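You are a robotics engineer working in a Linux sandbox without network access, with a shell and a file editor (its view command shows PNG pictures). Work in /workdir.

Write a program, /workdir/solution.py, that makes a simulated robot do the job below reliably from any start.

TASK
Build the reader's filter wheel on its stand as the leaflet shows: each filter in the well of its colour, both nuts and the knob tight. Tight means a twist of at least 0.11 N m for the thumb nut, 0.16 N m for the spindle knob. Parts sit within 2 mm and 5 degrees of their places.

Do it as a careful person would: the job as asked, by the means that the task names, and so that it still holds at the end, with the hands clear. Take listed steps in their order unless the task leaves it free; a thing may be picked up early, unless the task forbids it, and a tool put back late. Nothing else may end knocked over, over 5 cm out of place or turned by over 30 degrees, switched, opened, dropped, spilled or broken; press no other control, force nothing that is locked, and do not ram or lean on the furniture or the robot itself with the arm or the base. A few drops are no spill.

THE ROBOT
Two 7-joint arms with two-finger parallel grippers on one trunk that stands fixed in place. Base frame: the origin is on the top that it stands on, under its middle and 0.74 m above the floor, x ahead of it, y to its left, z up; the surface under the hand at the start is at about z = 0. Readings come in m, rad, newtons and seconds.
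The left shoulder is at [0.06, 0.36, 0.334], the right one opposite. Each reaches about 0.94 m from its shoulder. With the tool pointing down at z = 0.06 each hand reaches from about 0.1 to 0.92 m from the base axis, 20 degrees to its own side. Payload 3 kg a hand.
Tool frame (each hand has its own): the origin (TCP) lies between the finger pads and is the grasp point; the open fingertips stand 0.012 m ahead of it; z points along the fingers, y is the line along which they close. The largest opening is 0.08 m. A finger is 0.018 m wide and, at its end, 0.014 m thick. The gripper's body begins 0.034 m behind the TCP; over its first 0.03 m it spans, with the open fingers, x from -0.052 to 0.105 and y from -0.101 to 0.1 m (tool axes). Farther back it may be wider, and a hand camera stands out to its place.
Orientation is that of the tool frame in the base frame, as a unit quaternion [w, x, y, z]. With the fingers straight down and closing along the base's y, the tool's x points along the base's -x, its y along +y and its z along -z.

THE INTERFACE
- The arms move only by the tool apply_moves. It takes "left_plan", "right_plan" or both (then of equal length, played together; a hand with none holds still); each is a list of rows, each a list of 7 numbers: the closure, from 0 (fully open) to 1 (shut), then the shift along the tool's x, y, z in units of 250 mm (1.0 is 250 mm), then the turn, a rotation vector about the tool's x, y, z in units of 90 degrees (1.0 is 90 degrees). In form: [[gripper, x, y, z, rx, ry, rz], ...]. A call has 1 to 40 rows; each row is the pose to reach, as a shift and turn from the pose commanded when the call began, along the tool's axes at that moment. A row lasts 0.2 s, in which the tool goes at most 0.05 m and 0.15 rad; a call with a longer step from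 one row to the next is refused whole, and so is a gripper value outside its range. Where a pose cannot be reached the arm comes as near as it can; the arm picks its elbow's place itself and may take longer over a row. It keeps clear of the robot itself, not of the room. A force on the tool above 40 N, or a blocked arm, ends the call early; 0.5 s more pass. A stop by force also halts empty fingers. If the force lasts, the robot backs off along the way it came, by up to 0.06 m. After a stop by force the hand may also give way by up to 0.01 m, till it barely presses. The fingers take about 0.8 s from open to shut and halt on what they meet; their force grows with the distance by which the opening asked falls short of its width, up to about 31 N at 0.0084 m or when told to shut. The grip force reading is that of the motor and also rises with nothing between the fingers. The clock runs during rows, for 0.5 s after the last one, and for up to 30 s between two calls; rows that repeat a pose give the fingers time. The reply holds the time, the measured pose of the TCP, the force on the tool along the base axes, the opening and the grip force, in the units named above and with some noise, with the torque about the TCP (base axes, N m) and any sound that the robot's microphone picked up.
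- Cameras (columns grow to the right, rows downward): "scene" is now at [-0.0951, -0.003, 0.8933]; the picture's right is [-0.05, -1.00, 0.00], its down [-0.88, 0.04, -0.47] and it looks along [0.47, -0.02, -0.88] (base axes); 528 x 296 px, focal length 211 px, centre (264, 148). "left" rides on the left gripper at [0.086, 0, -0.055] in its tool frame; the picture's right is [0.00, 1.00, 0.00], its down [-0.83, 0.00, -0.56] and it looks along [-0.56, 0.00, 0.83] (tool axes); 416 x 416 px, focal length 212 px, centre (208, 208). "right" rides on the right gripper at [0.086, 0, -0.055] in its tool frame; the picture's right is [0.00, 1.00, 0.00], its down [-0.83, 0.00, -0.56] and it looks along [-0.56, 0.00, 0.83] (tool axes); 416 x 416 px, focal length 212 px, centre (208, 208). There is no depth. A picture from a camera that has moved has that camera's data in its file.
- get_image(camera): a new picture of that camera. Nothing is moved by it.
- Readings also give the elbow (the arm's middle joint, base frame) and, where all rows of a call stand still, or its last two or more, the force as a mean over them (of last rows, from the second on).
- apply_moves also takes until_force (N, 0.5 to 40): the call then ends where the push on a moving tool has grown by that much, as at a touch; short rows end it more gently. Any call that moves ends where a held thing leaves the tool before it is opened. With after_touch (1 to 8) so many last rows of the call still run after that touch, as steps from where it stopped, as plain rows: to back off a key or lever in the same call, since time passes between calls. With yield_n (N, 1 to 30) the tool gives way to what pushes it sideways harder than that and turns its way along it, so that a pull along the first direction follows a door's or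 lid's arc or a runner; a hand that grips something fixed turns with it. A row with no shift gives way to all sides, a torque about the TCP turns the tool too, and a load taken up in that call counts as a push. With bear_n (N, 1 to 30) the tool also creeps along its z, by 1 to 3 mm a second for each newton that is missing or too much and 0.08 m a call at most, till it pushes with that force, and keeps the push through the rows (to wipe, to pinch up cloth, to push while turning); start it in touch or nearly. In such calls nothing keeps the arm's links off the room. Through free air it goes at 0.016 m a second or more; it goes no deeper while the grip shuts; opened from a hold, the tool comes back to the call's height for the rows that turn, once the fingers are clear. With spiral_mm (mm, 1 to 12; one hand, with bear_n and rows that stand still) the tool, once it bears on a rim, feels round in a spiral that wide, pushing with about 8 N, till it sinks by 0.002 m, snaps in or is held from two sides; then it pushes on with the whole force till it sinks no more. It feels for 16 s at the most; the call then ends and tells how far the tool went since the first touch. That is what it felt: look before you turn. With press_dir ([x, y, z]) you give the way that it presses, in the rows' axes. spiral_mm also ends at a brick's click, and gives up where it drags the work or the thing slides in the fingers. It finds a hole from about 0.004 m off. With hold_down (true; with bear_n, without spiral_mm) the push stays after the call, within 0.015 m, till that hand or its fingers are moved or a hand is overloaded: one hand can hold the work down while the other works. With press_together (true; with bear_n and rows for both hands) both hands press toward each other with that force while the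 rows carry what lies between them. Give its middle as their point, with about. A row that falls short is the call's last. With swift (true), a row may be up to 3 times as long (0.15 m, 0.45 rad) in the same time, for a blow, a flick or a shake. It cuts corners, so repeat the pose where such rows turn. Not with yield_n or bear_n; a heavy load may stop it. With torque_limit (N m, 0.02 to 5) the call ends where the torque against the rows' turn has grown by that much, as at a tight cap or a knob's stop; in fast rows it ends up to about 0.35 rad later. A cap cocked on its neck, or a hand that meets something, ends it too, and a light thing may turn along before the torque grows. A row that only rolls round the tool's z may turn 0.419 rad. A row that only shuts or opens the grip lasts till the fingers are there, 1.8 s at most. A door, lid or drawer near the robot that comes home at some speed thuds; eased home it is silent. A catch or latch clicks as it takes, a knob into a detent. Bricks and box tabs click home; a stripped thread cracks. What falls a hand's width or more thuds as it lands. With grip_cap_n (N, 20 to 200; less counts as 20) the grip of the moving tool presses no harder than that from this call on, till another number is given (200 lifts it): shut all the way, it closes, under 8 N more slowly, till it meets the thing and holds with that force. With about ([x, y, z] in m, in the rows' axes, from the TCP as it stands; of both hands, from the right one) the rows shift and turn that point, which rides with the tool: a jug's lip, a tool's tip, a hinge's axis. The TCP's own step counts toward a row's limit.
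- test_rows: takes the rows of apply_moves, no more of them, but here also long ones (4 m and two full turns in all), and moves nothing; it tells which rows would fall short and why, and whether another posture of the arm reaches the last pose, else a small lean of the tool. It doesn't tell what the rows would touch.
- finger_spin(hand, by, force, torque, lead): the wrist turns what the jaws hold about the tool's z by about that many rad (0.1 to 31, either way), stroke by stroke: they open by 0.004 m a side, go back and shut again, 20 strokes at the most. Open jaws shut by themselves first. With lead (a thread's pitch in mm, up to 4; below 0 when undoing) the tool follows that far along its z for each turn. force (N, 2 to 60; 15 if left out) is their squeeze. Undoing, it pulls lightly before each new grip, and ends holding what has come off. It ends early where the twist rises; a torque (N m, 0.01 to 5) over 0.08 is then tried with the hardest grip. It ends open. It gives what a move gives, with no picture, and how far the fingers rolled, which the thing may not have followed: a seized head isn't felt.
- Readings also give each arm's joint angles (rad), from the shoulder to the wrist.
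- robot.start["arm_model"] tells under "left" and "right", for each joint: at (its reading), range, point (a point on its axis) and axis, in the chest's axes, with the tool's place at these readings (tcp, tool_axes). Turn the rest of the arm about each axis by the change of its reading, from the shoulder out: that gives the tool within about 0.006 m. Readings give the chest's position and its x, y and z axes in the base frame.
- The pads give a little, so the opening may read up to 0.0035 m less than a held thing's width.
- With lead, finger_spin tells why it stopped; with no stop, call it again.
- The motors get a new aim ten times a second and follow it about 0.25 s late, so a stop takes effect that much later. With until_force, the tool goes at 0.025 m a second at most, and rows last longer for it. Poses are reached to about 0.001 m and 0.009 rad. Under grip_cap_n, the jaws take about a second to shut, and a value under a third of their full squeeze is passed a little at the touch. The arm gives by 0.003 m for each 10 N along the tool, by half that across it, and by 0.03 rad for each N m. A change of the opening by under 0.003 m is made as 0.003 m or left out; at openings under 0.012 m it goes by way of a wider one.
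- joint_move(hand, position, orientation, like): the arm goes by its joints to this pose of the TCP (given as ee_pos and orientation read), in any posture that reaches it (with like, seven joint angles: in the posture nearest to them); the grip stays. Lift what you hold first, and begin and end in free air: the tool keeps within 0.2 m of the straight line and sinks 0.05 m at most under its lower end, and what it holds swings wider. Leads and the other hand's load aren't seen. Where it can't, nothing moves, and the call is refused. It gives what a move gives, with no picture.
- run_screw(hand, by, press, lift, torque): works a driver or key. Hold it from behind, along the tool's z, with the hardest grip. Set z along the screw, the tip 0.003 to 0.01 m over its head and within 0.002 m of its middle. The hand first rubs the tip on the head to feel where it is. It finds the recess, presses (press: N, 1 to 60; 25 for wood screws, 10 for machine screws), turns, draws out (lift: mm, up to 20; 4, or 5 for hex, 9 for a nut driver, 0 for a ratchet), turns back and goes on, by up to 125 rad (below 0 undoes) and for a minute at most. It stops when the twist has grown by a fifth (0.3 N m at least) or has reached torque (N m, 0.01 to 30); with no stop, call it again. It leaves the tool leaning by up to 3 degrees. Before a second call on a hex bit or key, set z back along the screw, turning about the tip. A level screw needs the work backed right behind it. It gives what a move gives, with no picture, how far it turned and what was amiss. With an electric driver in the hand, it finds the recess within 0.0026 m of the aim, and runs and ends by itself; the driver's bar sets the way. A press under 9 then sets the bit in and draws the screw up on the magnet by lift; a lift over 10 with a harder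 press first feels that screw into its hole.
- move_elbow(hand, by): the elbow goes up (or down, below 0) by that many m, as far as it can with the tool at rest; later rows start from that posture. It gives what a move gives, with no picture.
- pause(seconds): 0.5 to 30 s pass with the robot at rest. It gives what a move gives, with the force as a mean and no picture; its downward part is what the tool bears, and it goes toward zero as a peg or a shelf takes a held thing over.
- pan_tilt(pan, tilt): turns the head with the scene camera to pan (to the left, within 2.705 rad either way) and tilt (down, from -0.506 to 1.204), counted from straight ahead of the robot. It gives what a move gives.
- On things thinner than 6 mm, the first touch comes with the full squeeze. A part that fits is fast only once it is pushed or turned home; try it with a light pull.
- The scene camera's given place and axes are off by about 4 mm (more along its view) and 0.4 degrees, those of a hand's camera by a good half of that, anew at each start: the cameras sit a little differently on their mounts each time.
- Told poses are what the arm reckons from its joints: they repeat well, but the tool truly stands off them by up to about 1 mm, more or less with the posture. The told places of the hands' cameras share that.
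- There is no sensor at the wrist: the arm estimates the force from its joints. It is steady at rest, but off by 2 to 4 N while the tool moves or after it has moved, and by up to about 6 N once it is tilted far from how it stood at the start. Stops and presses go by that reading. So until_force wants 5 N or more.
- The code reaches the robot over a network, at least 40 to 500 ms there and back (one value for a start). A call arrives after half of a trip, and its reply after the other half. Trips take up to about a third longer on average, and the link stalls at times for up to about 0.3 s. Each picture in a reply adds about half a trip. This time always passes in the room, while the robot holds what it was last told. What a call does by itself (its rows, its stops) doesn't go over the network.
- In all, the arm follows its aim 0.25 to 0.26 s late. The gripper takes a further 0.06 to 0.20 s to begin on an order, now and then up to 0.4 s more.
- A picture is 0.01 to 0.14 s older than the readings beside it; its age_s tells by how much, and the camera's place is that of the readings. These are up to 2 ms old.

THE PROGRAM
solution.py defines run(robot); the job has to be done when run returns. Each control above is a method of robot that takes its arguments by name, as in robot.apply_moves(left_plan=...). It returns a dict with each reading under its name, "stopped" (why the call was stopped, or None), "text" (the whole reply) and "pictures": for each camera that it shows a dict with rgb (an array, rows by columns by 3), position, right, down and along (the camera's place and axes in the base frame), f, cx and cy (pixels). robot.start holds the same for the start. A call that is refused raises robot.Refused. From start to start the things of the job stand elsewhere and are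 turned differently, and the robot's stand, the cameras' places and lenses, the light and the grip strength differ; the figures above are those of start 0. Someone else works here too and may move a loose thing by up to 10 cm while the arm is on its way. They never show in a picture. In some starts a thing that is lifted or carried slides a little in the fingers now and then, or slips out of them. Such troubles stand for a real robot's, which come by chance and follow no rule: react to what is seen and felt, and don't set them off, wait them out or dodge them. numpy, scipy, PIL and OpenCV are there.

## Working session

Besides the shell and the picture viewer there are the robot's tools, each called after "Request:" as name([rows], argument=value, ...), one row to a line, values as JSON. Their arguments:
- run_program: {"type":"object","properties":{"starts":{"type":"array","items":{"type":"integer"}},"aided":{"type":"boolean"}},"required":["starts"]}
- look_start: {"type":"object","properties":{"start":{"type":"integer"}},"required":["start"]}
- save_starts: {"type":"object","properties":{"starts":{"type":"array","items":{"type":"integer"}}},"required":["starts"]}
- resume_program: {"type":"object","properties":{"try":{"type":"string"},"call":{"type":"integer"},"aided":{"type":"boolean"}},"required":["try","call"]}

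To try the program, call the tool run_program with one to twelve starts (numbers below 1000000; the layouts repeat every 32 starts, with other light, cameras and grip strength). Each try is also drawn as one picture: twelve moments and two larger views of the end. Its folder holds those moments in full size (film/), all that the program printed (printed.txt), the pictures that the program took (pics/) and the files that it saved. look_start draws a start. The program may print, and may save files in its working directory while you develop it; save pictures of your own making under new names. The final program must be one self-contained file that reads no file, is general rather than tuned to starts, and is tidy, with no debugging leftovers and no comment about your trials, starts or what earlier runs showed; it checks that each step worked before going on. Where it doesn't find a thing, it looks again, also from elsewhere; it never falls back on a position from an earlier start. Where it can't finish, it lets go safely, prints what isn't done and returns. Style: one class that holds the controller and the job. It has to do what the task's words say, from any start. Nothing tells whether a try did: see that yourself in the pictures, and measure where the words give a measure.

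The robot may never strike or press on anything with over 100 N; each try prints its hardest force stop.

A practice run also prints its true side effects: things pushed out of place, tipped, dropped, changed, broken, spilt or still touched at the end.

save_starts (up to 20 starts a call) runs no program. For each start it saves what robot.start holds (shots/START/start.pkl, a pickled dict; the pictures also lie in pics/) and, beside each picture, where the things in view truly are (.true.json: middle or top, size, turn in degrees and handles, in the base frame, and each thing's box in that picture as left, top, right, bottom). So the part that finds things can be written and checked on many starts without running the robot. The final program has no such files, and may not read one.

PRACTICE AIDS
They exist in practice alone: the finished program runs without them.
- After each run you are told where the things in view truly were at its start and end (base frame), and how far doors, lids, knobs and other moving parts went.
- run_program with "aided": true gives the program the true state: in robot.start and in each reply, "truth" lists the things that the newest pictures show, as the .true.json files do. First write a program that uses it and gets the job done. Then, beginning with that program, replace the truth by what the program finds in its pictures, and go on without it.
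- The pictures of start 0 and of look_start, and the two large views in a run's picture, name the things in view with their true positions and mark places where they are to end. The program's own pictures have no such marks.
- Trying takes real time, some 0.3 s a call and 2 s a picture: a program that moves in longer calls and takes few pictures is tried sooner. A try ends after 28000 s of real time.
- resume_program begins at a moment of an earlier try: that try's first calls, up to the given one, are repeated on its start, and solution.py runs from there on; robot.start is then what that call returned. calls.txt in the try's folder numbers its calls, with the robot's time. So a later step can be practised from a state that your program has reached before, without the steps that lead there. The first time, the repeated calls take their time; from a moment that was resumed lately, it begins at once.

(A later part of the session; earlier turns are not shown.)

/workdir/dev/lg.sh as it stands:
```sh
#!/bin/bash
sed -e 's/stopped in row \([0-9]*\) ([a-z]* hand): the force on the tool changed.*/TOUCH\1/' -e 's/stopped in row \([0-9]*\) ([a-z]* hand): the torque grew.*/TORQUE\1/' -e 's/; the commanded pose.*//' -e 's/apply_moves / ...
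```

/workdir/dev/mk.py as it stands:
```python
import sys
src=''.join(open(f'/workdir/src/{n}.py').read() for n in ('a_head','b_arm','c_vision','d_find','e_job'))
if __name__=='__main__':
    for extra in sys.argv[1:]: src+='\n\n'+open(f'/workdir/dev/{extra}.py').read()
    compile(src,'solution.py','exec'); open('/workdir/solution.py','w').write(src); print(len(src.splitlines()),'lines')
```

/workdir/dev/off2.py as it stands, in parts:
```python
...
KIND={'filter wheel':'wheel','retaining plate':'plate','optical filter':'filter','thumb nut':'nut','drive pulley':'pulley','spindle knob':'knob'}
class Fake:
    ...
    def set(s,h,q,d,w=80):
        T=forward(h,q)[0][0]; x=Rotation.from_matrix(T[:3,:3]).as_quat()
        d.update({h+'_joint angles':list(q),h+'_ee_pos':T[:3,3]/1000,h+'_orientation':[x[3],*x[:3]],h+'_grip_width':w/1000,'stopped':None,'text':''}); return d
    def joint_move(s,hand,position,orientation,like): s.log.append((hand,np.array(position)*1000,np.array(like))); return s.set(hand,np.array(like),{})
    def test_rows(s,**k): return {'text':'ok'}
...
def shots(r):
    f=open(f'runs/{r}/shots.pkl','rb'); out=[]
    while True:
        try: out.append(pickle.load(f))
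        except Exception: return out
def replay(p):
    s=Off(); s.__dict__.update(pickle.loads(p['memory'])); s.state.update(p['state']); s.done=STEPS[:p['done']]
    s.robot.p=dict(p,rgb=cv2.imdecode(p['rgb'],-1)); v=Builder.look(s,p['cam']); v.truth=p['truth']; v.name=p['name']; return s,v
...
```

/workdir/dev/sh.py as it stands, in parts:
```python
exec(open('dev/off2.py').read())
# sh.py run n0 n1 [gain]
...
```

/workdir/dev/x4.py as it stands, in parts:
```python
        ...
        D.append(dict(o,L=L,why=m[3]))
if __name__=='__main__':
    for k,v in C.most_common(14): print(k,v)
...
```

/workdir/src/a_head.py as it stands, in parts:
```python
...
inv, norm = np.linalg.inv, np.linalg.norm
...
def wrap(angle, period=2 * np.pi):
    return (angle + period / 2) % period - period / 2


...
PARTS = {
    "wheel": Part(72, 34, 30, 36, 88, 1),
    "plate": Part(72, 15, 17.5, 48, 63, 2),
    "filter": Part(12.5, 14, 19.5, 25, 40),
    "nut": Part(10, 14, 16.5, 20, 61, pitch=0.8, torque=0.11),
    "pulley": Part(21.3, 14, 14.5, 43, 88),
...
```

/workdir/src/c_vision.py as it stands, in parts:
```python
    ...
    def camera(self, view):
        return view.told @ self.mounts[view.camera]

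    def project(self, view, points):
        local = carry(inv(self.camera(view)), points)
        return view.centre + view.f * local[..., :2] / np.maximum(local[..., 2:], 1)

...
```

Request:
run_program(starts=[0,3,39,45], aided=true)

```text
start 0: the program ran to its end; ended at 324 s after 188 calls; force stops 0; side effects: none; picture: runs/020_start0/film.png
truly, at the start (base frame, m): filter wheel middle [0.262, 0.15, 0.017], turned 157.0 degrees; optical filter middle [0.191, -0.1, 0.007], turned 121.0 degrees; optical filter middle [0.423, -0.268, 0.007], turned -132.0 degrees; optical filter middle [0.198, -0.247, 0.007], turned 71.0 degrees; optical filter middle [0.453, -0.189, 0.007], turned 47.0 degrees; optical filter middle [0.244, -0.454, 0.007], turned -144.0 degrees; optical filter middle [0.429, -0.36, 0.007], turned 171.0 degrees; optical filter middle [0.199, -0.339, 0.007], turned 50.0 degrees; optical filter middle [0.461, -0.093, 0.007], turned -24.0 degrees; retaining plate middle [0.535, 0.355, 0.008], turned 68.0 degrees; drive pulley middle [0.548, -0.372, 0.007], turned -92.0 degrees; thumb nut middle [0.424, 0.087, 0.007], turned -12.0 degrees; thumb nut middle [0.469, -0.003, 0.007], turned -77.0 degrees; spindle knob middle [0.414, -0.476, 0.01], turned -120.0 degrees; filter holder middle [0.305, -0.28, 0.004], turned -90.0 degrees; leaflet middle [0.617, -0.042, 0.133], turned -88.0 degrees
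truly, at the end (base frame, m): filter wheel middle [0.262, 0.15, 0.017], turned 157.0 degrees; optical filter middle [0.365, -0.291, 0.011], turned -47.0 degrees; optical filter middle [0.2, -0.273, 0.007], turned 131.0 degrees; optical filter middle [0.453, -0.189, 0.007], turned 47.0 degrees; optical filter middle [0.244, -0.454, 0.007], turned -144.0 degrees; optical filter middle [0.429, -0.36, 0.007], turned 171.0 degrees; optical filter middle [0.199, -0.339, 0.007], turned 50.0 degrees; optical filter middle [0.429, -0.073, 0.007], turned -54.0 degrees; retaining plate middle [0.535, 0.355, 0.008], turned 68.0 degrees; drive pulley middle [0.509, -0.39, 0.022], turned -30.0 degrees; thumb nut middle [0.426, 0.086, 0.01], turned -106.0 degrees; thumb nut middle [0.469, -0.003, 0.007], turned -77.0 degrees; spindle knob middle [0.511, -0.48, 0.016], turned -150.0 degrees; filter holder middle [0.305, -0.28, 0.004], turned -90.0 degrees
88.76] 0.86
[90 175]     psight filter [ 453.56 -188.37] 0.67
[91 177]      apply_moves {'until_force': 15} [ 451.1 -187.9   16.1] F [0.1, 1.3, 0.2] T -0.1 w 0.0391  |  
[92 177]     psight filter [ 449.51 -188.16] 0.66
[92 177] SETBACK it is not where it was
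[93 179] == drop thumb nut 2
[95 182]   reach left [423.32  86.72  16.5 ] yaw 0.26 lean 0.00 tip 0 True op 34 [ 0.62  0.11  0.02  2.55 -0.    0.48  0.91]
[99 186]      apply_moves {'until_force': 15} [426.3  86.7  16.7] F [0.6, 2.7, -0.6] T 0.06 w 0.034  |  
[107 198]    TRUTH drop thumb nut [0.426, 0.086, 0.01] -106.0 90
[107 198]    TRUTH drop thumb nut [0.469, -0.003, 0.007] -77.0 0
[107 198] == drop blue filter
[109 201]   reach left [ 197.26 -246.81   19.5 ] yaw -2.62 lean -0.00 tip 0 True op 39 [ 0.78  0.58  0.6   1.93 -0.47  0.77 -0.97]
[113 206]      apply_moves {'until_force': 15} [ 200.5 -246.8   19.3] F [0.1, 1.4, 0.1] T 0.02 w 0.0389  |  
[121 217]    TRUTH drop optical filter [0.191, -0.1, 0.007] 121.0 0
[121 217]    TRUTH drop optical filter [0.2, -0.273, 0.007] 131.0 0
[121 217]    TRUTH drop optical filter [0.199, -0.339, 0.007] 50.0 0
[121 217] == drop violet filter
[124 222]   reach right [ 421.35 -269.05   19.5 ] yaw -0.26 lean -0.00 tip 0 True op 39 [ 0.23 -0.08  0.02  2.81  0.01  0.41  0.5 ]
[128 226]      apply_moves {'until_force': 15} [ 422.8 -268.6   19.2] F [2.1, -0.3, 1.9] T -0.04 w 0.0389  |  
[136 237]    TRUTH drop optical filter [0.365, -0.291, 0.011] -47.0 159
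[136 237]    TRUTH drop optical filter [0.453, -0.189, 0.007] 47.0 0
[136 237]    TRUTH drop optical filter [0.429, -0.36, 0.007] 171.0 0
[136 237]    TRUTH drop drive pulley [0.509, -0.39, 0.022] -30.0 90
[136 237] == drop white filter
[139 242]   reach left [ 192.38 -100.26   19.5 ] yaw -0.79 lean 0.00 tip 0 True op 39 [ 0.59  0.21  0.67  2.46 -0.27  0.53  0.7 ]
[143 248]      apply_moves {'until_force': 15} [ 193.2 -100.4   19.7] F [0.1, 1.8, -0.2] T -0.01 w 0.0392  |  
[151 258]    TRUTH drop optical filter [0.198, -0.104, 0.013] 61.0 90
[151 258] == drop red filter
[153 260]   reach left [460.33 -93.76  19.5 ] yaw 0.00 lean 0.00 tip 0 True op 39 [ 0.84  0.45  0.01  2.01 -0.01  0.69  0.85]
[157 266]      apply_moves {'until_force': 15} [462.7 -93.4  19.9] F [1.2, 1.6, -0.1] T -0.03 w 0.0392  |  
[165 277]    TRUTH drop optical filter [0.453, -0.189, 0.007] 47.0 0
[165 277]    TRUTH drop optical filter [0.429, -0.073, 0.007] -54.0 0
[165 277]    TRUTH drop thumb nut [0.469, -0.003, 0.007] -77.0 0
[187 324] END

start 3: the program ran to its end; ended at 366 s after 194 calls; force stops 0; side effects: none; picture: runs/020_start3/film.png
truly, at the start (base frame, m): filter wheel middle [0.137, 0.195, 0.017], turned 135.0 degrees; optical filter middle [0.211, -0.029, 0.007], turned 5.0 degrees; optical filter middle [0.462, -0.125, 0.007], turned -73.0 degrees; optical filter middle [0.132, -0.164, 0.007], turned 11.0 degrees; optical filter middle [0.394, -0.317, 0.007], turned 8.0 degrees; optical filter middle [0.147, 0.019, 0.007], turned -154.0 degrees; optical filter middle [0.4, -0.126, 0.007], turned -49.0 degrees; optical filter middle [0.458, 0.022, 0.007], turned -17.0 degrees; optical filter middle [0.411, 0.21, 0.007], turned -121.0 degrees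; retaining plate middle [0.43, 0.456, 0.008], turned 31.0 degrees; drive pulley middle [0.214, -0.335, 0.007], turned -74.0 degrees; spindle knob middle [0.463, -0.301, 0.01], turned -120.0 degrees; leaflet middle [0.615, 0.04, 0.133], turned -90.0 degrees; filter holder middle [0.305, -0.18, 0.004], turned -90.0 degrees
truly, at the end (base frame, m): filter wheel middle [0.137, 0.195, 0.017], turned 135.0 degrees; optical filter middle [0.231, -0.061, 0.007], turned 132.0 degrees; optical filter middle [0.494, -0.055, 0.007], turned 55.0 degrees; optical filter middle [0.112, -0.164, 0.013], turned 94.0 degrees; optical filter middle [0.48, -0.36, 0.013], turned 30.0 degrees; optical filter middle [0.147, 0.019, 0.007], turned -154.0 degrees; optical filter middle [0.4, -0.126, 0.007], turned -49.0 degrees; optical filter middle [0.458, 0.022, 0.007], turned -17.0 degrees; optical filter middle [0.233, 0.259, 0.007], turned -72.0 degrees; retaining plate middle [0.43, 0.456, 0.008], turned 31.0 degrees; drive pulley middle [0.331, -0.373, 0.022], turned 91.0 degrees; thumb nut middle [0.325, 0.195, 0.007], turned -168.0 degrees; thumb nut middle [0.103, -0.096, 0.007], turned 173.0 degrees; spindle knob middle [0.419, -0.241, 0.016], turned 0.0 degrees; filter holder middle [0.305, -0.18, 0.004], turned -90.0 degrees
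0238  |  
[99 202] down [ 480.58 -359.19] -60.12479495117142
[100 202]    TRUTH side optical filter [0.48, -0.36, 0.013] 30.0 90
[100 202]    TRUTH side spindle knob [0.419, -0.241, 0.016] 0.0 90
[100 202] == drop thumb nut 2
[104 210]   reach left [ 115.09 -104.17   16.5 ] yaw -1.57 lean -0.00 tip 0 True op 34 [ 0.05  0.67  1.33  2.44 -1.    0.81  0.56]
[108 216]      apply_moves {'until_force': 15} [ 116.8 -105.1   15.8] F [-0.1, -0.1, 1.2] T -0.06 w 0.0331  |  
[117 231]    TRUTH drop optical filter [0.211, -0.029, 0.007] 5.0 0
[117 231]    TRUTH drop optical filter [0.132, -0.164, 0.007] 11.0 0
[117 231]    TRUTH drop optical filter [0.147, 0.019, 0.007] -154.0 0
[117 231]    TRUTH drop thumb nut [0.103, -0.096, 0.007] 173.0 0
[117 231] == drop blue filter
[119 234]   reach left [ 132.19 -165.85   19.5 ] yaw -2.36 lean 0.00 tip 0 True op 39 [ 0.4   0.54  1.02  2.25 -0.72  0.73 -0.44]
[123 240]      apply_moves {'until_force': 15} [ 132.5 -165.6   19.3] F [0.6, 0.3, 1.4] T 0.08 w 0.0392  |  
[131 252]    TRUTH drop optical filter [0.112, -0.164, 0.013] 94.0 90
[131 252]    TRUTH drop thumb nut [0.103, -0.096, 0.007] 173.0 0
[131 252] == drop violet filter
[133 256]   reach left [ 463.42 -125.2    19.5 ] yaw -0.00 lean 0.00 tip 0 True op 39 [0.87 0.51 0.01 1.91 0.   0.72 0.87]
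[137 262]      apply_moves {'until_force': 15} [ 463.  -125.6   19.4] F [0.6, -0.8, 0.1] T 0.01 w 0.0392  |  
[145 275]    TRUTH drop optical filter [0.494, -0.055, 0.007] 55.0 180
[145 275]    TRUTH drop optical filter [0.4, -0.126, 0.007] -49.0 0
[145 275]    TRUTH drop optical filter [0.458, 0.022, 0.007] -17.0 0
[145 275]    TRUTH drop spindle knob [0.419, -0.241, 0.016] 0.0 90
[145 275] == drop white filter
[147 279]   reach left [211.8  -29.51  19.5 ] yaw -2.88 lean 0.00 tip 0 True op 39 [ 1.12  0.02  0.08  2.67 -0.01  0.44 -1.68]
[151 285]      apply_moves {'until_force': 15} [212.  -29.9  19.8] F [0.1, 1.7, -0.4] T 0.04 w 0.0387  |  
[159 297]    TRUTH drop optical filter [0.231, -0.061, 0.007] 132.0 180
[159 297]    TRUTH drop optical filter [0.147, 0.019, 0.007] -154.0 0
[159 297]    TRUTH drop thumb nut [0.103, -0.096, 0.007] 173.0 0
[159 297] == drop red filter
[161 300]   reach left [411.54 209.23  19.5 ] yaw -3.14 lean -0.00 tip 0 True op 39 [ 0.52 -0.06 -0.12  2.78 -0.02  0.42 -2.72]
[165 305]      apply_moves {'until_force': 15} [411.2 208.4  20. ] F [0.4, 1.5, 0.4] T -0.04 w 0.0394  |  
[173 317]    TRUTH drop thumb nut [0.325, 0.195, 0.007] -168.0 0
[194 366] END

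start 39: the program ran to its end; ended at 284 s after 165 calls; force stops 0; side effects: none; picture: runs/020_start39/film.png
truly, at the start (base frame, m): filter wheel middle [0.228, 0.272, 0.017], turned -130.0 degrees; optical filter middle [0.495, -0.083, 0.007], turned 119.0 degrees; optical filter middle [0.496, 0.018, 0.007], turned 112.0 degrees; optical filter middle [0.184, -0.045, 0.007], turned -71.0 degrees; optical filter middle [0.487, 0.204, 0.007], turned -92.0 degrees; optical filter middle [0.077, -0.11, 0.007], turned -120.0 degrees; optical filter middle [0.476, -0.286, 0.007], turned -81.0 degrees; optical filter middle [0.376, -0.317, 0.007], turned 13.0 degrees; optical filter middle [0.184, 0.003, 0.007], turned -13.0 degrees; retaining plate middle [0.504, 0.372, 0.008], turned 84.0 degrees; drive pulley middle [0.59, -0.248, 0.007], turned 175.0 degrees; spindle knob middle [0.476, -0.137, 0.01], turned 85.0 degrees; leaflet middle [0.634, 0.045, 0.133], turned -90.0 degrees
truly, at the end (base frame, m): filter wheel middle [0.228, 0.272, 0.017], turned -130.0 degrees; optical filter middle [0.5, -0.094, 0.013], turned 23.0 degrees; optical filter middle [0.426, 0.303, 0.013], turned -70.0 degrees; optical filter middle [0.175, -0.027, 0.007], turned -57.0 degrees; optical filter middle [0.487, 0.204, 0.007], turned -92.0 degrees; optical filter middle [0.077, -0.11, 0.007], turned -120.0 degrees; optical filter middle [0.476, -0.286, 0.007], turned -81.0 degrees; optical filter middle [0.376, -0.317, 0.007], turned 13.0 degrees; optical filter middle [0.184, 0.003, 0.007], turned -13.0 degrees; retaining plate middle [0.504, 0.372, 0.008], turned 84.0 degrees; drive pulley middle [0.59, -0.248, 0.007], turned 175.0 degrees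; thumb nut middle [0.396, -0.075, 0.007], turned -75.0 degrees; spindle knob middle [0.451, -0.207, 0.016], turned -150.0 degrees; filter holder middle [0.305, -0.18, 0.004], turned -90.0 degrees
CK it is not where it was
[75 140] == flip teal filter
[78 146]   reach right [484.84 205.87  16.5 ] yaw 0.00 lean -0.55 tip 2 True op 39 [ 1.06  0.56  0.01  1.88 -0.91  0.63  1.8 ]
[79 146]     psight filter [488.82 203.69] 0.86
[81 149]     psight filter [489.07 203.68] 0.78
[82 151]      apply_moves {'until_force': 15} [486.9 203.3  16.5] F [-0.3, -0.2, 1.9] T 0.09 w 0.0391  |  
[83 151]     psight filter [492.29 204.2 ] 0.78
[83 151] SETBACK it is not where it was
[84 153] == drop thumb nut 2
[87 160]   reach left [ 128.26 -226.66   17.5 ] yaw -2.09 lean -0.40 tip 0 False op 34 [ 0.5   0.44  0.82  2.4  -0.1   0.15 -0.77]
[91 164]      apply_moves {'until_force': 15} [ 129.9 -225.3   17.4] F [-0.1, 3.1, 1.3] T -0.15 w 0.0344  |  
[99 176]    TRUTH drop optical filter [0.184, -0.045, 0.007] -71.0 0
[99 176]    TRUTH drop optical filter [0.077, -0.11, 0.007] -120.0 0
[99 176]    TRUTH drop thumb nut [0.101, -0.204, 0.007] -22.0 180
[99 176] == drop blue filter
[101 180]   reach left [183.94 -45.8   19.5 ] yaw -1.31 lean 0.00 tip 0 True op 39 [ 0.02  0.12  1.21  2.65 -0.26  0.47  0.15]
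[105 185]      apply_moves {'until_force': 15} [185.4 -44.1  20.2] F [-0.1, 1.8, 0.1] T 0.0 w 0.0389  |  
[113 197]    TRUTH drop optical filter [0.175, -0.027, 0.007] -57.0 0
[113 197]    TRUTH drop optical filter [0.077, -0.11, 0.007] -120.0 0
[113 197]    TRUTH drop optical filter [0.184, 0.003, 0.007] -13.0 0
[113 197] == drop violet filter
[115 199]   reach left [497.72  20.16  19.5 ] yaw 0.00 lean 0.00 tip 0 True op 39 [ 0.67  0.33 -0.01  2.21  0.01  0.6   0.65]
[119 203]      apply_moves {'until_force': 15} [497.4  20.5  19.7] F [0.4, 1.6, -0.3] T 0.01 w 0.0389  |  
[127 215]    TRUTH drop optical filter [0.495, -0.083, 0.007] 119.0 0
[127 215]    TRUTH drop thumb nut [0.396, -0.075, 0.007] -75.0 0
[127 215] == drop white filter
[129 218]   reach left [496.1  -84.63  19.5 ] yaw -0.26 lean -0.00 tip 0 True op 39 [ 0.77  0.49  0.03  1.94 -0.02  0.71  0.55]
[133 222]      apply_moves {'until_force': 15} [496.6 -81.6  19.9] F [-0.9, 0.2, 0.9] T -0.07 w 0.0389  |  
[141 233]    TRUTH drop optical filter [0.5, -0.094, 0.013] 23.0 90
[141 233]    TRUTH drop thumb nut [0.396, -0.075, 0.007] -75.0 0
[141 233]    TRUTH drop spindle knob [0.451, -0.207, 0.016] -150.0 90
[141 233] == drop red filter
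[143 235]   reach left [184.92   4.01  19.5 ] yaw -0.52 lean 0.00 tip 0 True op 39 [ 1.19 -0.07  0.04  2.81  0.01  0.4   0.71]
[144 235] SETBACK something is in the way
[165 284] END

start 45: the program ran to its end; ended at 337 s after 182 calls; force stops 0; side effects: none; picture: runs/020_start45/film.png
truly, at the start (base frame, m): filter wheel middle [0.315, 0.145, 0.017], turned -90.0 degrees; optical filter middle [0.499, -0.199, 0.007], turned -42.0 degrees; optical filter middle [0.437, 0.041, 0.007], turned -57.0 degrees; optical filter middle [0.448, -0.238, 0.007], turned -59.0 degrees; optical filter middle [0.401, -0.31, 0.007], turned 123.0 degrees; optical filter middle [0.515, -0.303, 0.007], turned 172.0 degrees; optical filter middle [0.496, -0.026, 0.007], turned -14.0 degrees; retaining plate middle [0.378, 0.369, 0.008], turned 141.0 degrees; drive pulley middle [0.239, -0.506, 0.007], turned -155.0 degrees; thumb nut middle [0.453, -0.107, 0.007], turned -20.0 degrees; spindle knob middle [0.462, -0.338, 0.01], turned 79.0 degrees; leaflet middle [0.634, -0.055, 0.133], turned -90.0 degrees
truly, at the end (base frame, m): filter wheel middle [0.315, 0.145, 0.017], turned -90.0 degrees; optical filter middle [0.504, -0.203, 0.007], turned -27.0 degrees; optical filter middle [0.372, -0.023, 0.015], turned -34.0 degrees; optical filter middle [0.397, -0.277, 0.007], turned -26.0 degrees; optical filter middle [0.425, -0.3, 0.013], turned 1.0 degrees; optical filter middle [0.515, -0.303, 0.007], turned 172.0 degrees; optical filter middle [0.496, -0.026, 0.007], turned -14.0 degrees; optical filter middle [0.19, -0.2, 0.007], turned 0.0 degrees; retaining plate middle [0.378, 0.369, 0.008], turned 141.0 degrees; drive pulley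 middle [0.239, -0.506, 0.007], turned -155.0 degrees; thumb nut middle [0.414, -0.233, 0.01], turned -169.0 degrees; thumb nut middle [0.453, -0.107, 0.007], turned -20.0 degrees; spindle knob middle [0.448, -0.361, 0.016], turned -180.0 degrees; filter holder middle [0.305, -0.28, 0.004], turned -90.0 degrees
RUTH drop optical filter [0.499, -0.199, 0.007] -42.0 0
[103 201]    TRUTH drop optical filter [0.452, -0.24, 0.007] -59.0 0
[103 201]    TRUTH drop optical filter [0.425, -0.3, 0.013] 1.0 90
[103 201]    TRUTH drop thumb nut [0.43, -0.23, 0.01] 12.0 90
[103 201]    TRUTH drop thumb nut [0.453, -0.107, 0.007] -20.0 0
[103 201] == drop blue filter
[105 204]   reach right [ 449.01 -239.17   19.5 ] yaw -0.26 lean 0.00 tip 0 True op 39 [ 0.37 -0.   -0.07  2.71  0.    0.44  0.56]
[109 211]      apply_moves {'until_force': 15} [ 452.7 -240.2   19.5] F [0.5, 1.4, 1.0] T -0.07 w 0.0388  |  
[117 222]    TRUTH drop optical filter [0.499, -0.199, 0.007] -42.0 0
[117 222]    TRUTH drop optical filter [0.397, -0.277, 0.007] -26.0 0
[117 222]    TRUTH drop optical filter [0.425, -0.3, 0.013] 1.0 90
[117 222]    TRUTH drop optical filter [0.515, -0.303, 0.007] 172.0 0
[117 222]    TRUTH drop thumb nut [0.414, -0.233, 0.01] -169.0 90
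[117 222]    TRUTH drop thumb nut [0.453, -0.107, 0.007] -20.0 0
[117 222]    TRUTH drop spindle knob [0.448, -0.361, 0.016] -180.0 90
[117 222] == drop violet filter
[119 225]   reach right [438.5   40.16  19.5 ] yaw 0.79 lean 0.00 tip 0 True op 39 [ 0.81  0.33  0.01  2.22 -0.    0.6   0.03]
[123 231]      apply_moves {'until_force': 15} [437.   41.   20.1] F [0.2, 0.6, 2.4] T -0.02 w 0.0388  |  
[131 242]    TRUTH drop optical filter [0.372, -0.023, 0.015] -34.0 180
[131 242]    TRUTH drop optical filter [0.496, -0.026, 0.007] -14.0 0
[131 242]    TRUTH drop thumb nut [0.453, -0.107, 0.007] -20.0 0
[131 242] == drop white filter
[134 248]   reach right [ 499.59 -198.21   19.5 ] yaw 0.00 lean -0.00 tip 0 True op 39 [ 0.35  0.14  0.    2.51 -0.    0.49  0.35]
[138 254]      apply_moves {'until_force': 15} [ 498.4 -198.6   19.3] F [-0.7, 1.6, 1.5] T -0.08 w 0.0392  |  
[146 264]    TRUTH drop optical filter [0.504, -0.203, 0.007] -27.0 0
[146 264]    TRUTH drop optical filter [0.397, -0.277, 0.007] -26.0 0
[146 264]    TRUTH drop optical filter [0.425, -0.3, 0.013] 1.0 90
[146 264]    TRUTH drop optical filter [0.515, -0.303, 0.007] 172.0 0
[146 264]    TRUTH drop thumb nut [0.414, -0.233, 0.01] -169.0 90
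[146 264]    TRUTH drop thumb nut [0.453, -0.107, 0.007] -20.0 0
[146 264] == drop red filter
[149 270]   reach left [144.67 -39.45  19.5 ] yaw -2.88 lean -0.00 tip 0 True op 39 [-0.23  0.28  1.49  2.68 -0.58  0.52 -1.11]
[153 275]      apply_moves {'until_force': 15} [146.3 -39.3  19.5] F [1.2, 0.5, -0.4] T 0.06 w 0.0396  |  
[182 337] END
```

```bash
cd /workdir; for r in 020_start0 020_start3 020_start39 020_start45; do echo "#### $r"; bash dev/lg.sh $r 130 | sed -n '3,200p' | awk '/== drop thumb/{exit} {print}' | grep -v TRUTH.drop; done
```

```text
#### 020_start0
[39 61] == flip thumb nut 1
[42 97] reach right [465.65 -0.51 16.5 ] yaw -0.52 lean -0.55 tip 2 True op 34 [ 1.88 0.45 -0.91 2.33 -0.39 0.53 1.88]
[43 97] psight nut [467.09 -2.68] 0.78
[45 100] psight nut [469.47 -4.02] 0.58
[46 102] {uf} [464.8 -1.9 16.2] F [-1.7, -0.9, 2.6] T -0.12 w 0.0337 | 
[47 102] psight nut [472.05 -5.79] 0.83
[47 102] SETBACK it is not where it was
[48 104] == flip spindle knob
[51 113] reach right [ 413.69 -476.19 16.5 ] yaw 2.88 lean -0.55 tip 2 True op 46 [-0.23 0.32 -0.07 2.17 -0. 1.2 -3.18]
[52 113] psight knob [ 413.78 -476.17] 0.81
[54 115] psight knob [ 412.84 -475.57] 0.54
[55 117] {uf} [ 413.1 -475.9 16.4] F [2.5, -0.9, -2.4] T -0.07 w 0.0455 | 
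[56 117] psight knob [ 412.6 -475.37] 0.54
[58 120] held 1
[58 120] REFUSED joint_move [-0.26 0.32 -0.04 2.18 -0.01 1.2 -3.17] [array([ 0.4 , -0.34, 0.13]), array([-0.87, -0.16, 1.31, 2.86,
[63 132] {uf} [ 507.9 -474.7 16.3] F [-0.8, -1.9, 3.7] T 0.05 w 0.0304 | 
[65 136] down [ 510.68 -479.48] -60.168481038889226
[66 136] TRUTH side optical filter [0.429, -0.36, 0.007] 171.0 0
[66 136] TRUTH side drive pulley [0.548, -0.372, 0.007] -92.0 0
[66 136] TRUTH side spindle knob [0.511, -0.48, 0.016] -150.0 90
[66 136] == flip drive pulley
[69 141] reach right [ 547.96 -371.85 16.5 ] yaw 1.83 lean -0.55 tip 2 True op 57 [ 0.03 0.39 -0.34 2.11 0.67 1.09 -2.58]
[70 141] psight pulley [ 547.62 -371.22] 0.78
[72 143] psight pulley [ 547.98 -369.34] 0.57
[73 146] {uf} [ 548.7 -369.6 16.7] F [1.0, -0.5, -1.9] T -0.01 w 0.0574 | 
[74 146] psight pulley [ 547.27 -367.83] 0.56
[76 149] held 1
[81 162] {uf} [ 505.4 -397.8 21.1] F [0.2, 0.0, -0.5] T -0.18 w 0.0409 | 
[83 165] down [ 509.48 -391.11] 59.62057707441078
[84 165] TRUTH side optical filter [0.429, -0.36, 0.007] 171.0 0
[84 165] TRUTH side drive pulley [0.509, -0.39, 0.022] -30.0 90
[84 165] TRUTH side spindle knob [0.511, -0.48, 0.016] -150.0 90
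[84 165] == flip teal filter
[87 173] reach left [ 449.7 -188.69 16.5 ] yaw -0.26 lean -0.55 tip 2 True op 39 [ 1.07 0.44 -0.04 2.1 -1.1 0.41 1.77]
[88 173] psight filter [ 454.45 -188.76] 0.86
[90 175] psight filter [ 453.56 -188.37] 0.67
[91 177] {uf} [ 451.1 -187.9 16.1] F [0.1, 1.3, 0.2] T -0.1 w 0.0391 | 
[92 177] psight filter [ 449.51 -188.16] 0.66
[92 177] SETBACK it is not where it was
#### 020_start3
[39 67] == flip thumb nut 1
[41 101] reach left [329.64 197.67 16.5 ] yaw -2.36 lean -0.55 tip 2 True op 34 [ 1.6 -0.27 -1.5 2.72 0.24 0.8 -2.4 ]
[42 101] psight nut [325.86 194.15] 0.75
[44 104] psight nut [324.95 192.45] 0.49
[45 107] {uf} [329. 195.9 16.8] F [-0.1, -0.4, 1.9] T 0.31 w 0.0344 | 
[46 107] psight nut [320.25 188.45] 0.39
[46 107] SETBACK it is not where it was
[47 109] == flip spindle knob
[50 114] reach left [ 462.14 -300.75 16.5 ] yaw -1.05 lean -0.55 tip 2 True op 46 [ 1.01 0.61 0.02 1.98 0.04 -0. -0.06]
[51 114] psight knob [ 463.58 -301.42] 0.78
[53 117] psight knob [ 463.56 -302.04] 0.52
[54 120] {uf} [ 463.4 -302.4 16.6] F [0.2, -0.2, 1.0] T 0.07 w 0.0463 | 
[55 120] psight knob [ 463.37 -300.97] 0.51
[57 124] held 1
[62 135] {uf} [ 420.7 -234.7 16.7] F [-1.1, -0.7, 2.0] T 0.2 w 0.0311 | 
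[64 139] down [ 420.7 -240.19] -89.92788419455276
[65 139] TRUTH side optical filter [0.462, -0.125, 0.007] -73.0 0
[65 139] TRUTH side optical filter [0.394, -0.317, 0.007] 8.0 0
[65 139] TRUTH side optical filter [0.4, -0.126, 0.007] -49.0 0
[65 139] TRUTH side spindle knob [0.419, -0.241, 0.016] 0.0 90
[65 139] == flip drive pulley
[69 147] reach right [ 212.45 -335.55 16.5 ] yaw 0.26 lean 0.95 tip 2 True op 57 [ 0.35 0.28 -0.12 2.34 -0. 1.47 -0.04]
[70 147] psight pulley [ 214.86 -334.84] 0.87
[72 151] psight pulley [ 214.49 -334.8 ] 0.99
[73 154] {uf} [ 214.3 -334.9 16.8] F [1.5, -0.2, 0.1] T 0.12 w 0.0571 | 
[74 154] psight pulley [ 214.68 -334.84] 0.99
[76 159] held 1
[80 169] {uf} [ 339. -359.3 22.5] F [1.8, 0.3, 6.1] T 0.07 w 0.0418 | 
[82 173] down [ 330.98 -359.35] -179.85851309010667
[83 173] TRUTH side optical filter [0.394, -0.317, 0.007] 8.0 0
[83 173] TRUTH side drive pulley [0.331, -0.373, 0.022] 91.0 90
[83 173] TRUTH side spindle knob [0.419, -0.241, 0.016] 0.0 90
[83 173] == flip teal filter
[85 175] reach right [ 396.56 -317.49 16.5 ] yaw -3.14 lean -0.55 tip 2 True op 39 [-0.16 0.24 0.25 2.3 -0.02 1.15 -3.04]
[86 175] psight filter [ 392.45 -317.1 ] 0.85
[88 179] psight filter [ 392.95 -317.05] 0.79
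[89 181] {uf} [ 395.7 -317. 16.6] F [1.8, -0.6, -0.6] T 0.07 w 0.0389 | 
[90 181] psight filter [ 393.44 -317.13] 0.79
[92 185] held 1
[97 198] {uf} [ 476.6 -352.3 16.6] F [-0.7, 0.0, -0.3] T 0.42 w 0.0238 | 
[99 202] down [ 480.58 -359.19] -60.12479495117142
[100 202] TRUTH side optical filter [0.48, -0.36, 0.013] 30.0 90
[100 202] TRUTH side spindle knob [0.419, -0.241, 0.016] 0.0 90
#### 020_start39
[39 59] == flip thumb nut 1
[42 96] reach right [400.19 -69.16 16.5 ] yaw -2.09 lean -0.55 tip 2 True op 34 [ 0.79 0.48 0.01 1.91 -0.13 1.29 -3.32]
[43 96] psight nut [397.44 -74.52] 0.71
[45 99] psight nut [395.96 -77.64] 0.43
[46 101] {uf} [397.9 -73.2 16.7] F [-0.6, 0.4, -0.1] T 0.04 w 0.0337 | 
[47 101] psight nut [389.86 -73.22] 0.36
[47 101] SETBACK it is not where it was
[48 102] == flip spindle knob
[51 108] reach right [ 476.06 -138.74 16.5 ] yaw 1.05 lean -0.55 tip 2 True op 46 [-1.2 0.45 1.38 2.9 -0.02 -0.18 -0.95]
[52 108] psight knob [ 475.15 -139.23] 0.71
[54 111] psight knob [ 475.47 -139.01] 0.45
[55 113] {uf} [ 475. -139.3 17. ] F [1.4, -2.8, 1.2] T 0.11 w 0.0457 | 
[56 113] psight knob [ 475.74 -138.56] 0.48
[58 116] held 1
[63 126] {uf} [ 446.8 -203.4 18.6] F [-2.3, 3.3, 5.8] T 0.02 w 0.031 | 
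[65 130] down [ 449.56 -208.14] -60.01026127067281
[66 130] TRUTH side optical filter [0.495, -0.083, 0.007] 119.0 0
[66 130] TRUTH side optical filter [0.476, -0.286, 0.007] -81.0 0
[66 130] TRUTH side optical filter [0.376, -0.317, 0.007] 13.0 0
[66 130] TRUTH side drive pulley [0.59, -0.248, 0.007] 175.0 0
[66 130] TRUTH side thumb nut [0.396, -0.075, 0.007] -75.0 0
[66 130] TRUTH side spindle knob [0.451, -0.207, 0.016] -150.0 90
[66 130] == flip drive pulley
[69 134] reach right [ 588.68 -249.52 16.5 ] yaw 0.79 lean -0.55 tip 2 True op 57 [-1.17 0.48 1.14 2.69 -0.02 -0.11 -0.92]
[70 134] psight pulley [ 588.89 -249.88] 0.66
[72 136] psight pulley [ 590.86 -247.65] 0.49
[73 138] {uf} [ 591.3 -248.4 16.2] F [0.2, -0.9, 1.7] T 0.06 w 0.0571 | 
[74 138] psight pulley [ 597.46 -240.27] 0.57
[74 138] SETBACK it is not where it was
[75 140] == flip teal filter
[78 146] reach right [484.84 205.87 16.5 ] yaw 0.00 lean -0.55 tip 2 True op 39 [ 1.06 0.56 0.01 1.88 -0.91 0.63 1.8 ]
[79 146] psight filter [488.82 203.69] 0.86
[81 149] psight filter [489.07 203.68] 0.78
[82 151] {uf} [486.9 203.3 16.5] F [-0.3, -0.2, 1.9] T 0.09 w 0.0391 | 
[83 151] psight filter [492.29 204.2 ] 0.78
[83 151] SETBACK it is not where it was
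#### 020_start45
[38 66] == flip thumb nut 1
[40 100] reach left [ 450.55 -110.29 16.5 ] yaw 0.52 lean -0.55 tip 2 True op 34 [ 1.71 0.59 -0.64 1.99 -0.31 0.75 1.91]
[41 100] psight nut [ 453.91 -107.65] 0.78
[43 103] psight nut [ 453.52 -108.21] 0.52
[44 105] {uf} [ 449.6 -111.2 17.2] F [0.3, 0.9, 1.8] T 0.02 w 0.0336 | 
[45 105] psight nut [ 458.24 -105.65] 0.72
[45 105] SETBACK it is not where it was
[46 108] == flip spindle knob
[49 112] reach left [ 462.01 -337.14 16.5 ] yaw -1.05 lean -0.55 tip 2 True op 46 [ 1.05 0.68 -0. 1.84 -0.02 0.06 0.02]
[50 112] psight knob [ 463.98 -337.71] 0.72
[52 115] psight knob [ 463.51 -338.11] 0.5
[53 118] {uf} [ 463. -338.3 16.4] F [1.6, 1.0, -0.3] T -0.21 w 0.0456 | 
[54 118] psight knob [ 462.44 -336.5 ] 0.48
[56 121] held 1
[61 132] {uf} [ 450.2 -354.3 16.5] F [1.1, 2.1, -0.7] T -0.61 w 0.0304 | 
[63 135] down [ 450.22 -359.8 ] -89.81887982723663
[64 135] TRUTH side optical filter [0.448, -0.238, 0.007] -59.0 0
[64 135] TRUTH side optical filter [0.401, -0.31, 0.007] 123.0 0
[64 135] TRUTH side optical filter [0.515, -0.303, 0.007] 172.0 0
[64 135] TRUTH side spindle knob [0.448, -0.361, 0.016] -180.0 90
[64 135] == flip drive pulley
[67 145] reach right [ 238.83 -504.05 16.5 ] yaw 2.62 lean -0.55 tip 2 True op 57 [ 0.31 -0.03 -0.93 2.67 -0.08 1.04 -3.16]
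[68 145] psight pulley [ 238.82 -504.61] 0.68
[70 147] psight pulley [ 237.62 -505.12] 0.55
[71 150] {uf} [ 238.2 -505.2 15.9] F [0.3, 1.4, 0.8] T 0.01 w 0.057 | 
[72 150] psight pulley [ 243.59 -505.55] 0.56
[72 150] SETBACK it is not where it was
[73 152] == flip teal filter
[75 154] reach right [ 404.11 -310.83 16.5 ] yaw 2.62 lean -0.55 tip 2 True op 39 [ 0.09 0.21 -0.15 2.35 0.29 1.11 -2.88]
[76 154] psight filter [ 399.99 -309.08] 0.91
[78 158] psight filter [ 399.89 -309.53] 0.79
[79 160] {uf} [ 402.6 -310.4 16.1] F [0.0, 1.0, 0.1] T 0.0 w 0.039 | 
[80 160] psight filter [ 401.87 -310.37] 0.64
[82 164] held 1
[86 175] {uf} [ 420.5 -291.7 16.3] F [-0.5, 2.0, -0.6] T -0.35 w 0.0236 | 
[88 179] down [ 420.53 -299.75] -89.89086247813873
[89 179] TRUTH side optical filter [0.499, -0.199, 0.007] -42.0 0
[89 179] TRUTH side optical filter [0.449, -0.239, 0.007] -59.0 0
[89 179] TRUTH side optical filter [0.425, -0.3, 0.013] 1.0 90
[89 179] TRUTH side optical filter [0.515, -0.303, 0.007] 172.0 0
[89 179] TRUTH side thumb nut [0.385, -0.21, 0.007] 127.0 0
[89 179] TRUTH side spindle knob [0.448, -0.361, 0.016] -180.0 90
```

```bash
cd /workdir && cat > dev/y1.py <<'EOF'
exec(open('dev/off2.py').read())
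RUNS=['020_start0','020_start3','020_start39','020_start45']
def samples():
    out=[]
    for r in RUNS+['019_start2']:
        for p in shots(r):
            if p['cam']=='scene': continue
            for t in p['truth'] or []:
                if t['name'] in KIND and t['tilt']>5: out.append((r,p,t))
    return out
if __name__=='__main__':
    S=samples(); print(len(S)); print(S[0][2])
    ims={}
    for r,p,t in S:
        s,v=replay(p); c=np.array(t['centre'])*1000; d=norm(c-s.camera(v)[:3,3]); u=s.project(v,c)
        if u.min()<20 or u.max()>390: continue
        k=KIND[t['name']]; h=max(int(212*(PARTS[k].radius+12)/d*1.3),12)
        im=cv2.getRectSubPix(v.rgb,(2*h,2*h),tuple(map(float,u))); im=cv2.resize(np.clip(im*1.6,0,255).astype(np.uint8),(200,200),interpolation=cv2.INTER_CUBIC)
        cv2.putText(im,f"{r[9:]} {p['n']} d{d:.0f} t{t['tilt']}",(2,195),0,.45,(255,255,0)); ims.setdefault((k,t['tilt']>120),[]).append((d,im))
    rows=[]
    for k,l in sorted(ims.items()):
        l=[im for d,im in sorted(l,key=lambda x:x[0])]; print(k,len(l)); l=[l[i] for i in sorted(set(np.linspace(0,len(l)-1,7).astype(int)))]
        rows.append(np.hstack(l+[l[0]*0]*(7-len(l))))
    cv2.imwrite('v/y1.png',np.vstack(rows)[...,::-1])
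EOF
python3 dev/y1.py
```

```text
434
{'name': 'spindle knob', 'centre': [0.511, -0.48, 0.016], 'size': [0.032, 0.032, 0.019], 'yaw': -150.0, 'tilt': 90, 'foot_top_z': [-0.003, 0.035]}
('filter', False) 46
('filter', True) 30
('knob', False) 54
('nut', False) 22
('nut', True) 30
('pulley', False) 24
```

View /workdir/v/y1.png

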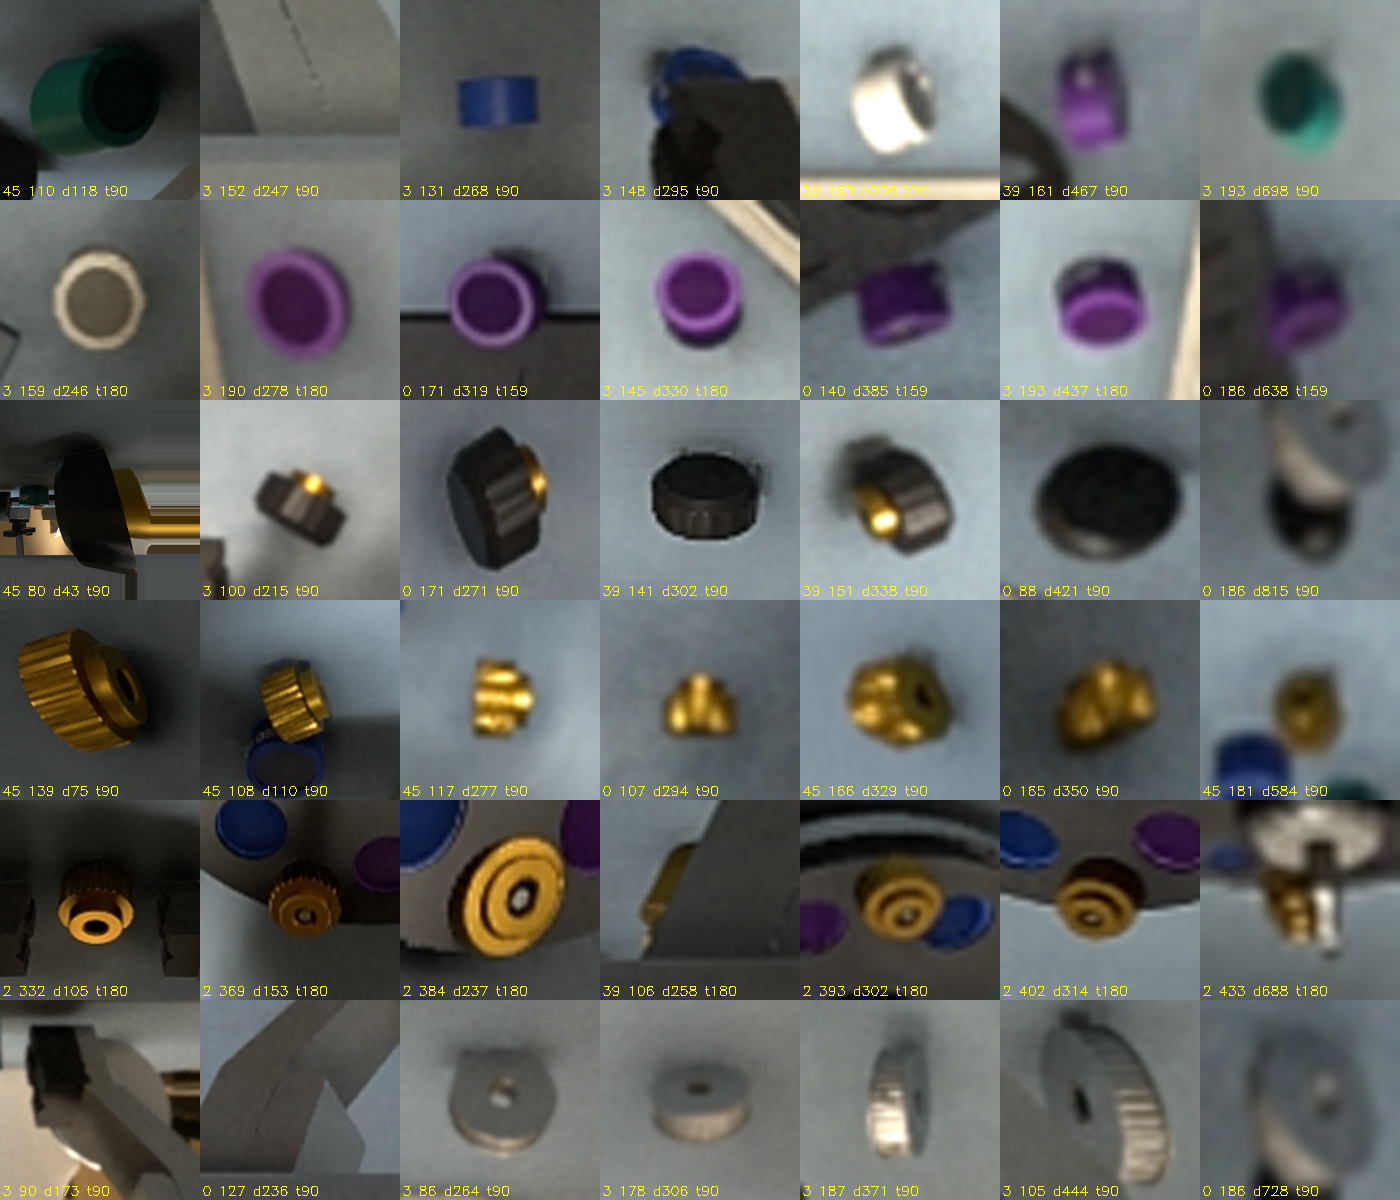

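```bash
cd /workdir && cat > dev/y2.py <<'EOF'
exec(open('dev/off2.py').read())
ims=[]
for r in ['020_start0','020_start3','020_start39','020_start45','019_start1','019_start37']:
    for p in shots(r):
        if p['cam']=='scene': continue
        for t in p['truth'] or []:
            if t['name']=='optical filter' and t['centre'][2]<.016:
                c=np.array(t['centre'])*1000; eye=np.array(p['position'])*1000; d=norm(c-eye)
                if d>135: continue
                s,v=replay(p); u=s.project(v,c)
                if u.min()<30 or u.max()>385: continue
                h=int(212*20/d*1.1); im=cv2.getRectSubPix(v.rgb,(2*h,2*h),tuple(map(float,u))); im=im[::-1,::-1]
                im=cv2.resize(np.clip(im*min(4,200/np.percentile(im,98)),0,255).astype(np.uint8),(240,240),interpolation=cv2.INTER_CUBIC)
                el=np.degrees(np.arcsin((eye-c)[2]/d)); az=np.degrees(np.arctan2(*(eye-c)[1::-1]))-t['yaw']
                cv2.putText(im,f"{r[9:]} {p['n']} d{d:.0f} t{t['tilt']} a{wrap(az,360):.0f}",(2,235),0,.45,(255,255,0)); ims.append((el,im))
ims=[im for e,im in sorted(ims,key=lambda x:x[0])]; print(len(ims)); ims=ims[:18]+ims[18::max(1,len(ims[18:])//12)][:12]
cv2.imwrite('v/y2.png',np.vstack([np.hstack(ims[i:i+6]) for i in range(0,30,6)])[...,::-1])
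EOF
python3 dev/y2.py; ls v | head -80
```

```text
93
a.png
b.png
c.png
d.png
probe.png
s0.png
s5.png
scenes.png
sh.png
y1.png
y2.png
```

View /workdir/v/y2.png

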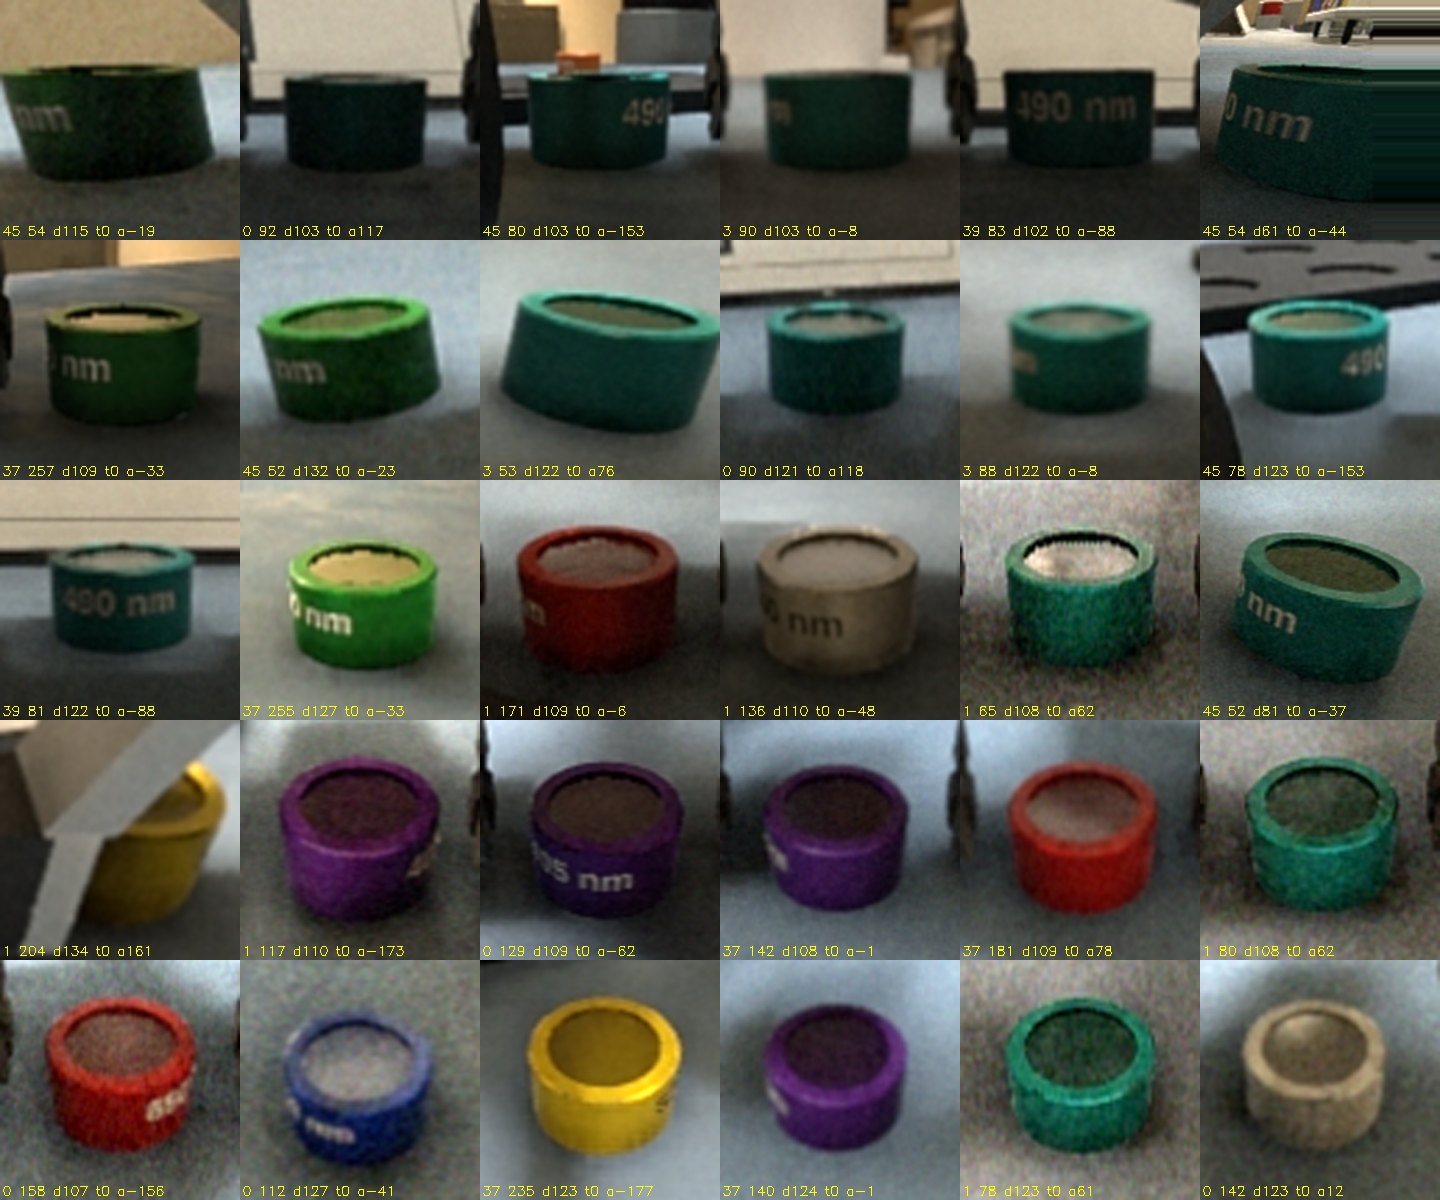

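```bash
cd /workdir && cat > dev/y3.py <<'EOF'
exec(open('dev/off2.py').read())
best=[]
for r in ['020_start0','020_start3','020_start39','020_start45','019_start1','019_start37','019_start2']:
    for p in shots(r):
        if p['cam']=='scene': continue
        for t in p['truth'] or []:
            if t['name']=='leaflet':
                c=np.array(t['centre'])*1000; eye=np.array(p['position'])*1000; d=norm(c-eye); a=(c-eye)@p['along']/d
                if a>.8: best.append((d,r,p,t))
best.sort(key=lambda x:x[0]); print([(round(b[0]),b[1],b[2]['n']) for b in best[:8]])
ims=[np.clip(cv2.resize(cv2.imdecode(b[2]['rgb'],-1)[::-1,::-1,::-1],None,fx=2,fy=2,interpolation=cv2.INTER_CUBIC)*1.3,0,255).astype(np.uint8) for b in best[:4]]
cv2.imwrite('v/y3.png',np.vstack([np.hstack(ims[:2]),np.hstack(ims[2:])]))
EOF
python3 dev/y3.py; ls runs/002_start1/pics runs/003_start0/pics | head -30
```

```text
[(301, '019_start37', 23), (310, '019_start37', 80), (326, '020_start0', 43), (353, '020_start0', 175), (354, '020_start0', 24), (356, '020_start3', 24), (357, '020_start3', 182), (358, '020_start39', 79)]
runs/002_start1/pics:
000_left.json
000_left.png
000_right.json
000_right.png
000_scene.json
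000_scene.png

runs/003_start0/pics:
000_left.json
000_left.png
000_right.json
000_right.png
000_scene.json
000_scene.png
005_right.json
005_right.png
007_right.json
007_right.png
009_right.json
009_right.png
012_right.json
012_right.png
014_right.json
014_right.png
016_right.json
016_right.png
019_right.json
019_right.png
021_right.json
```

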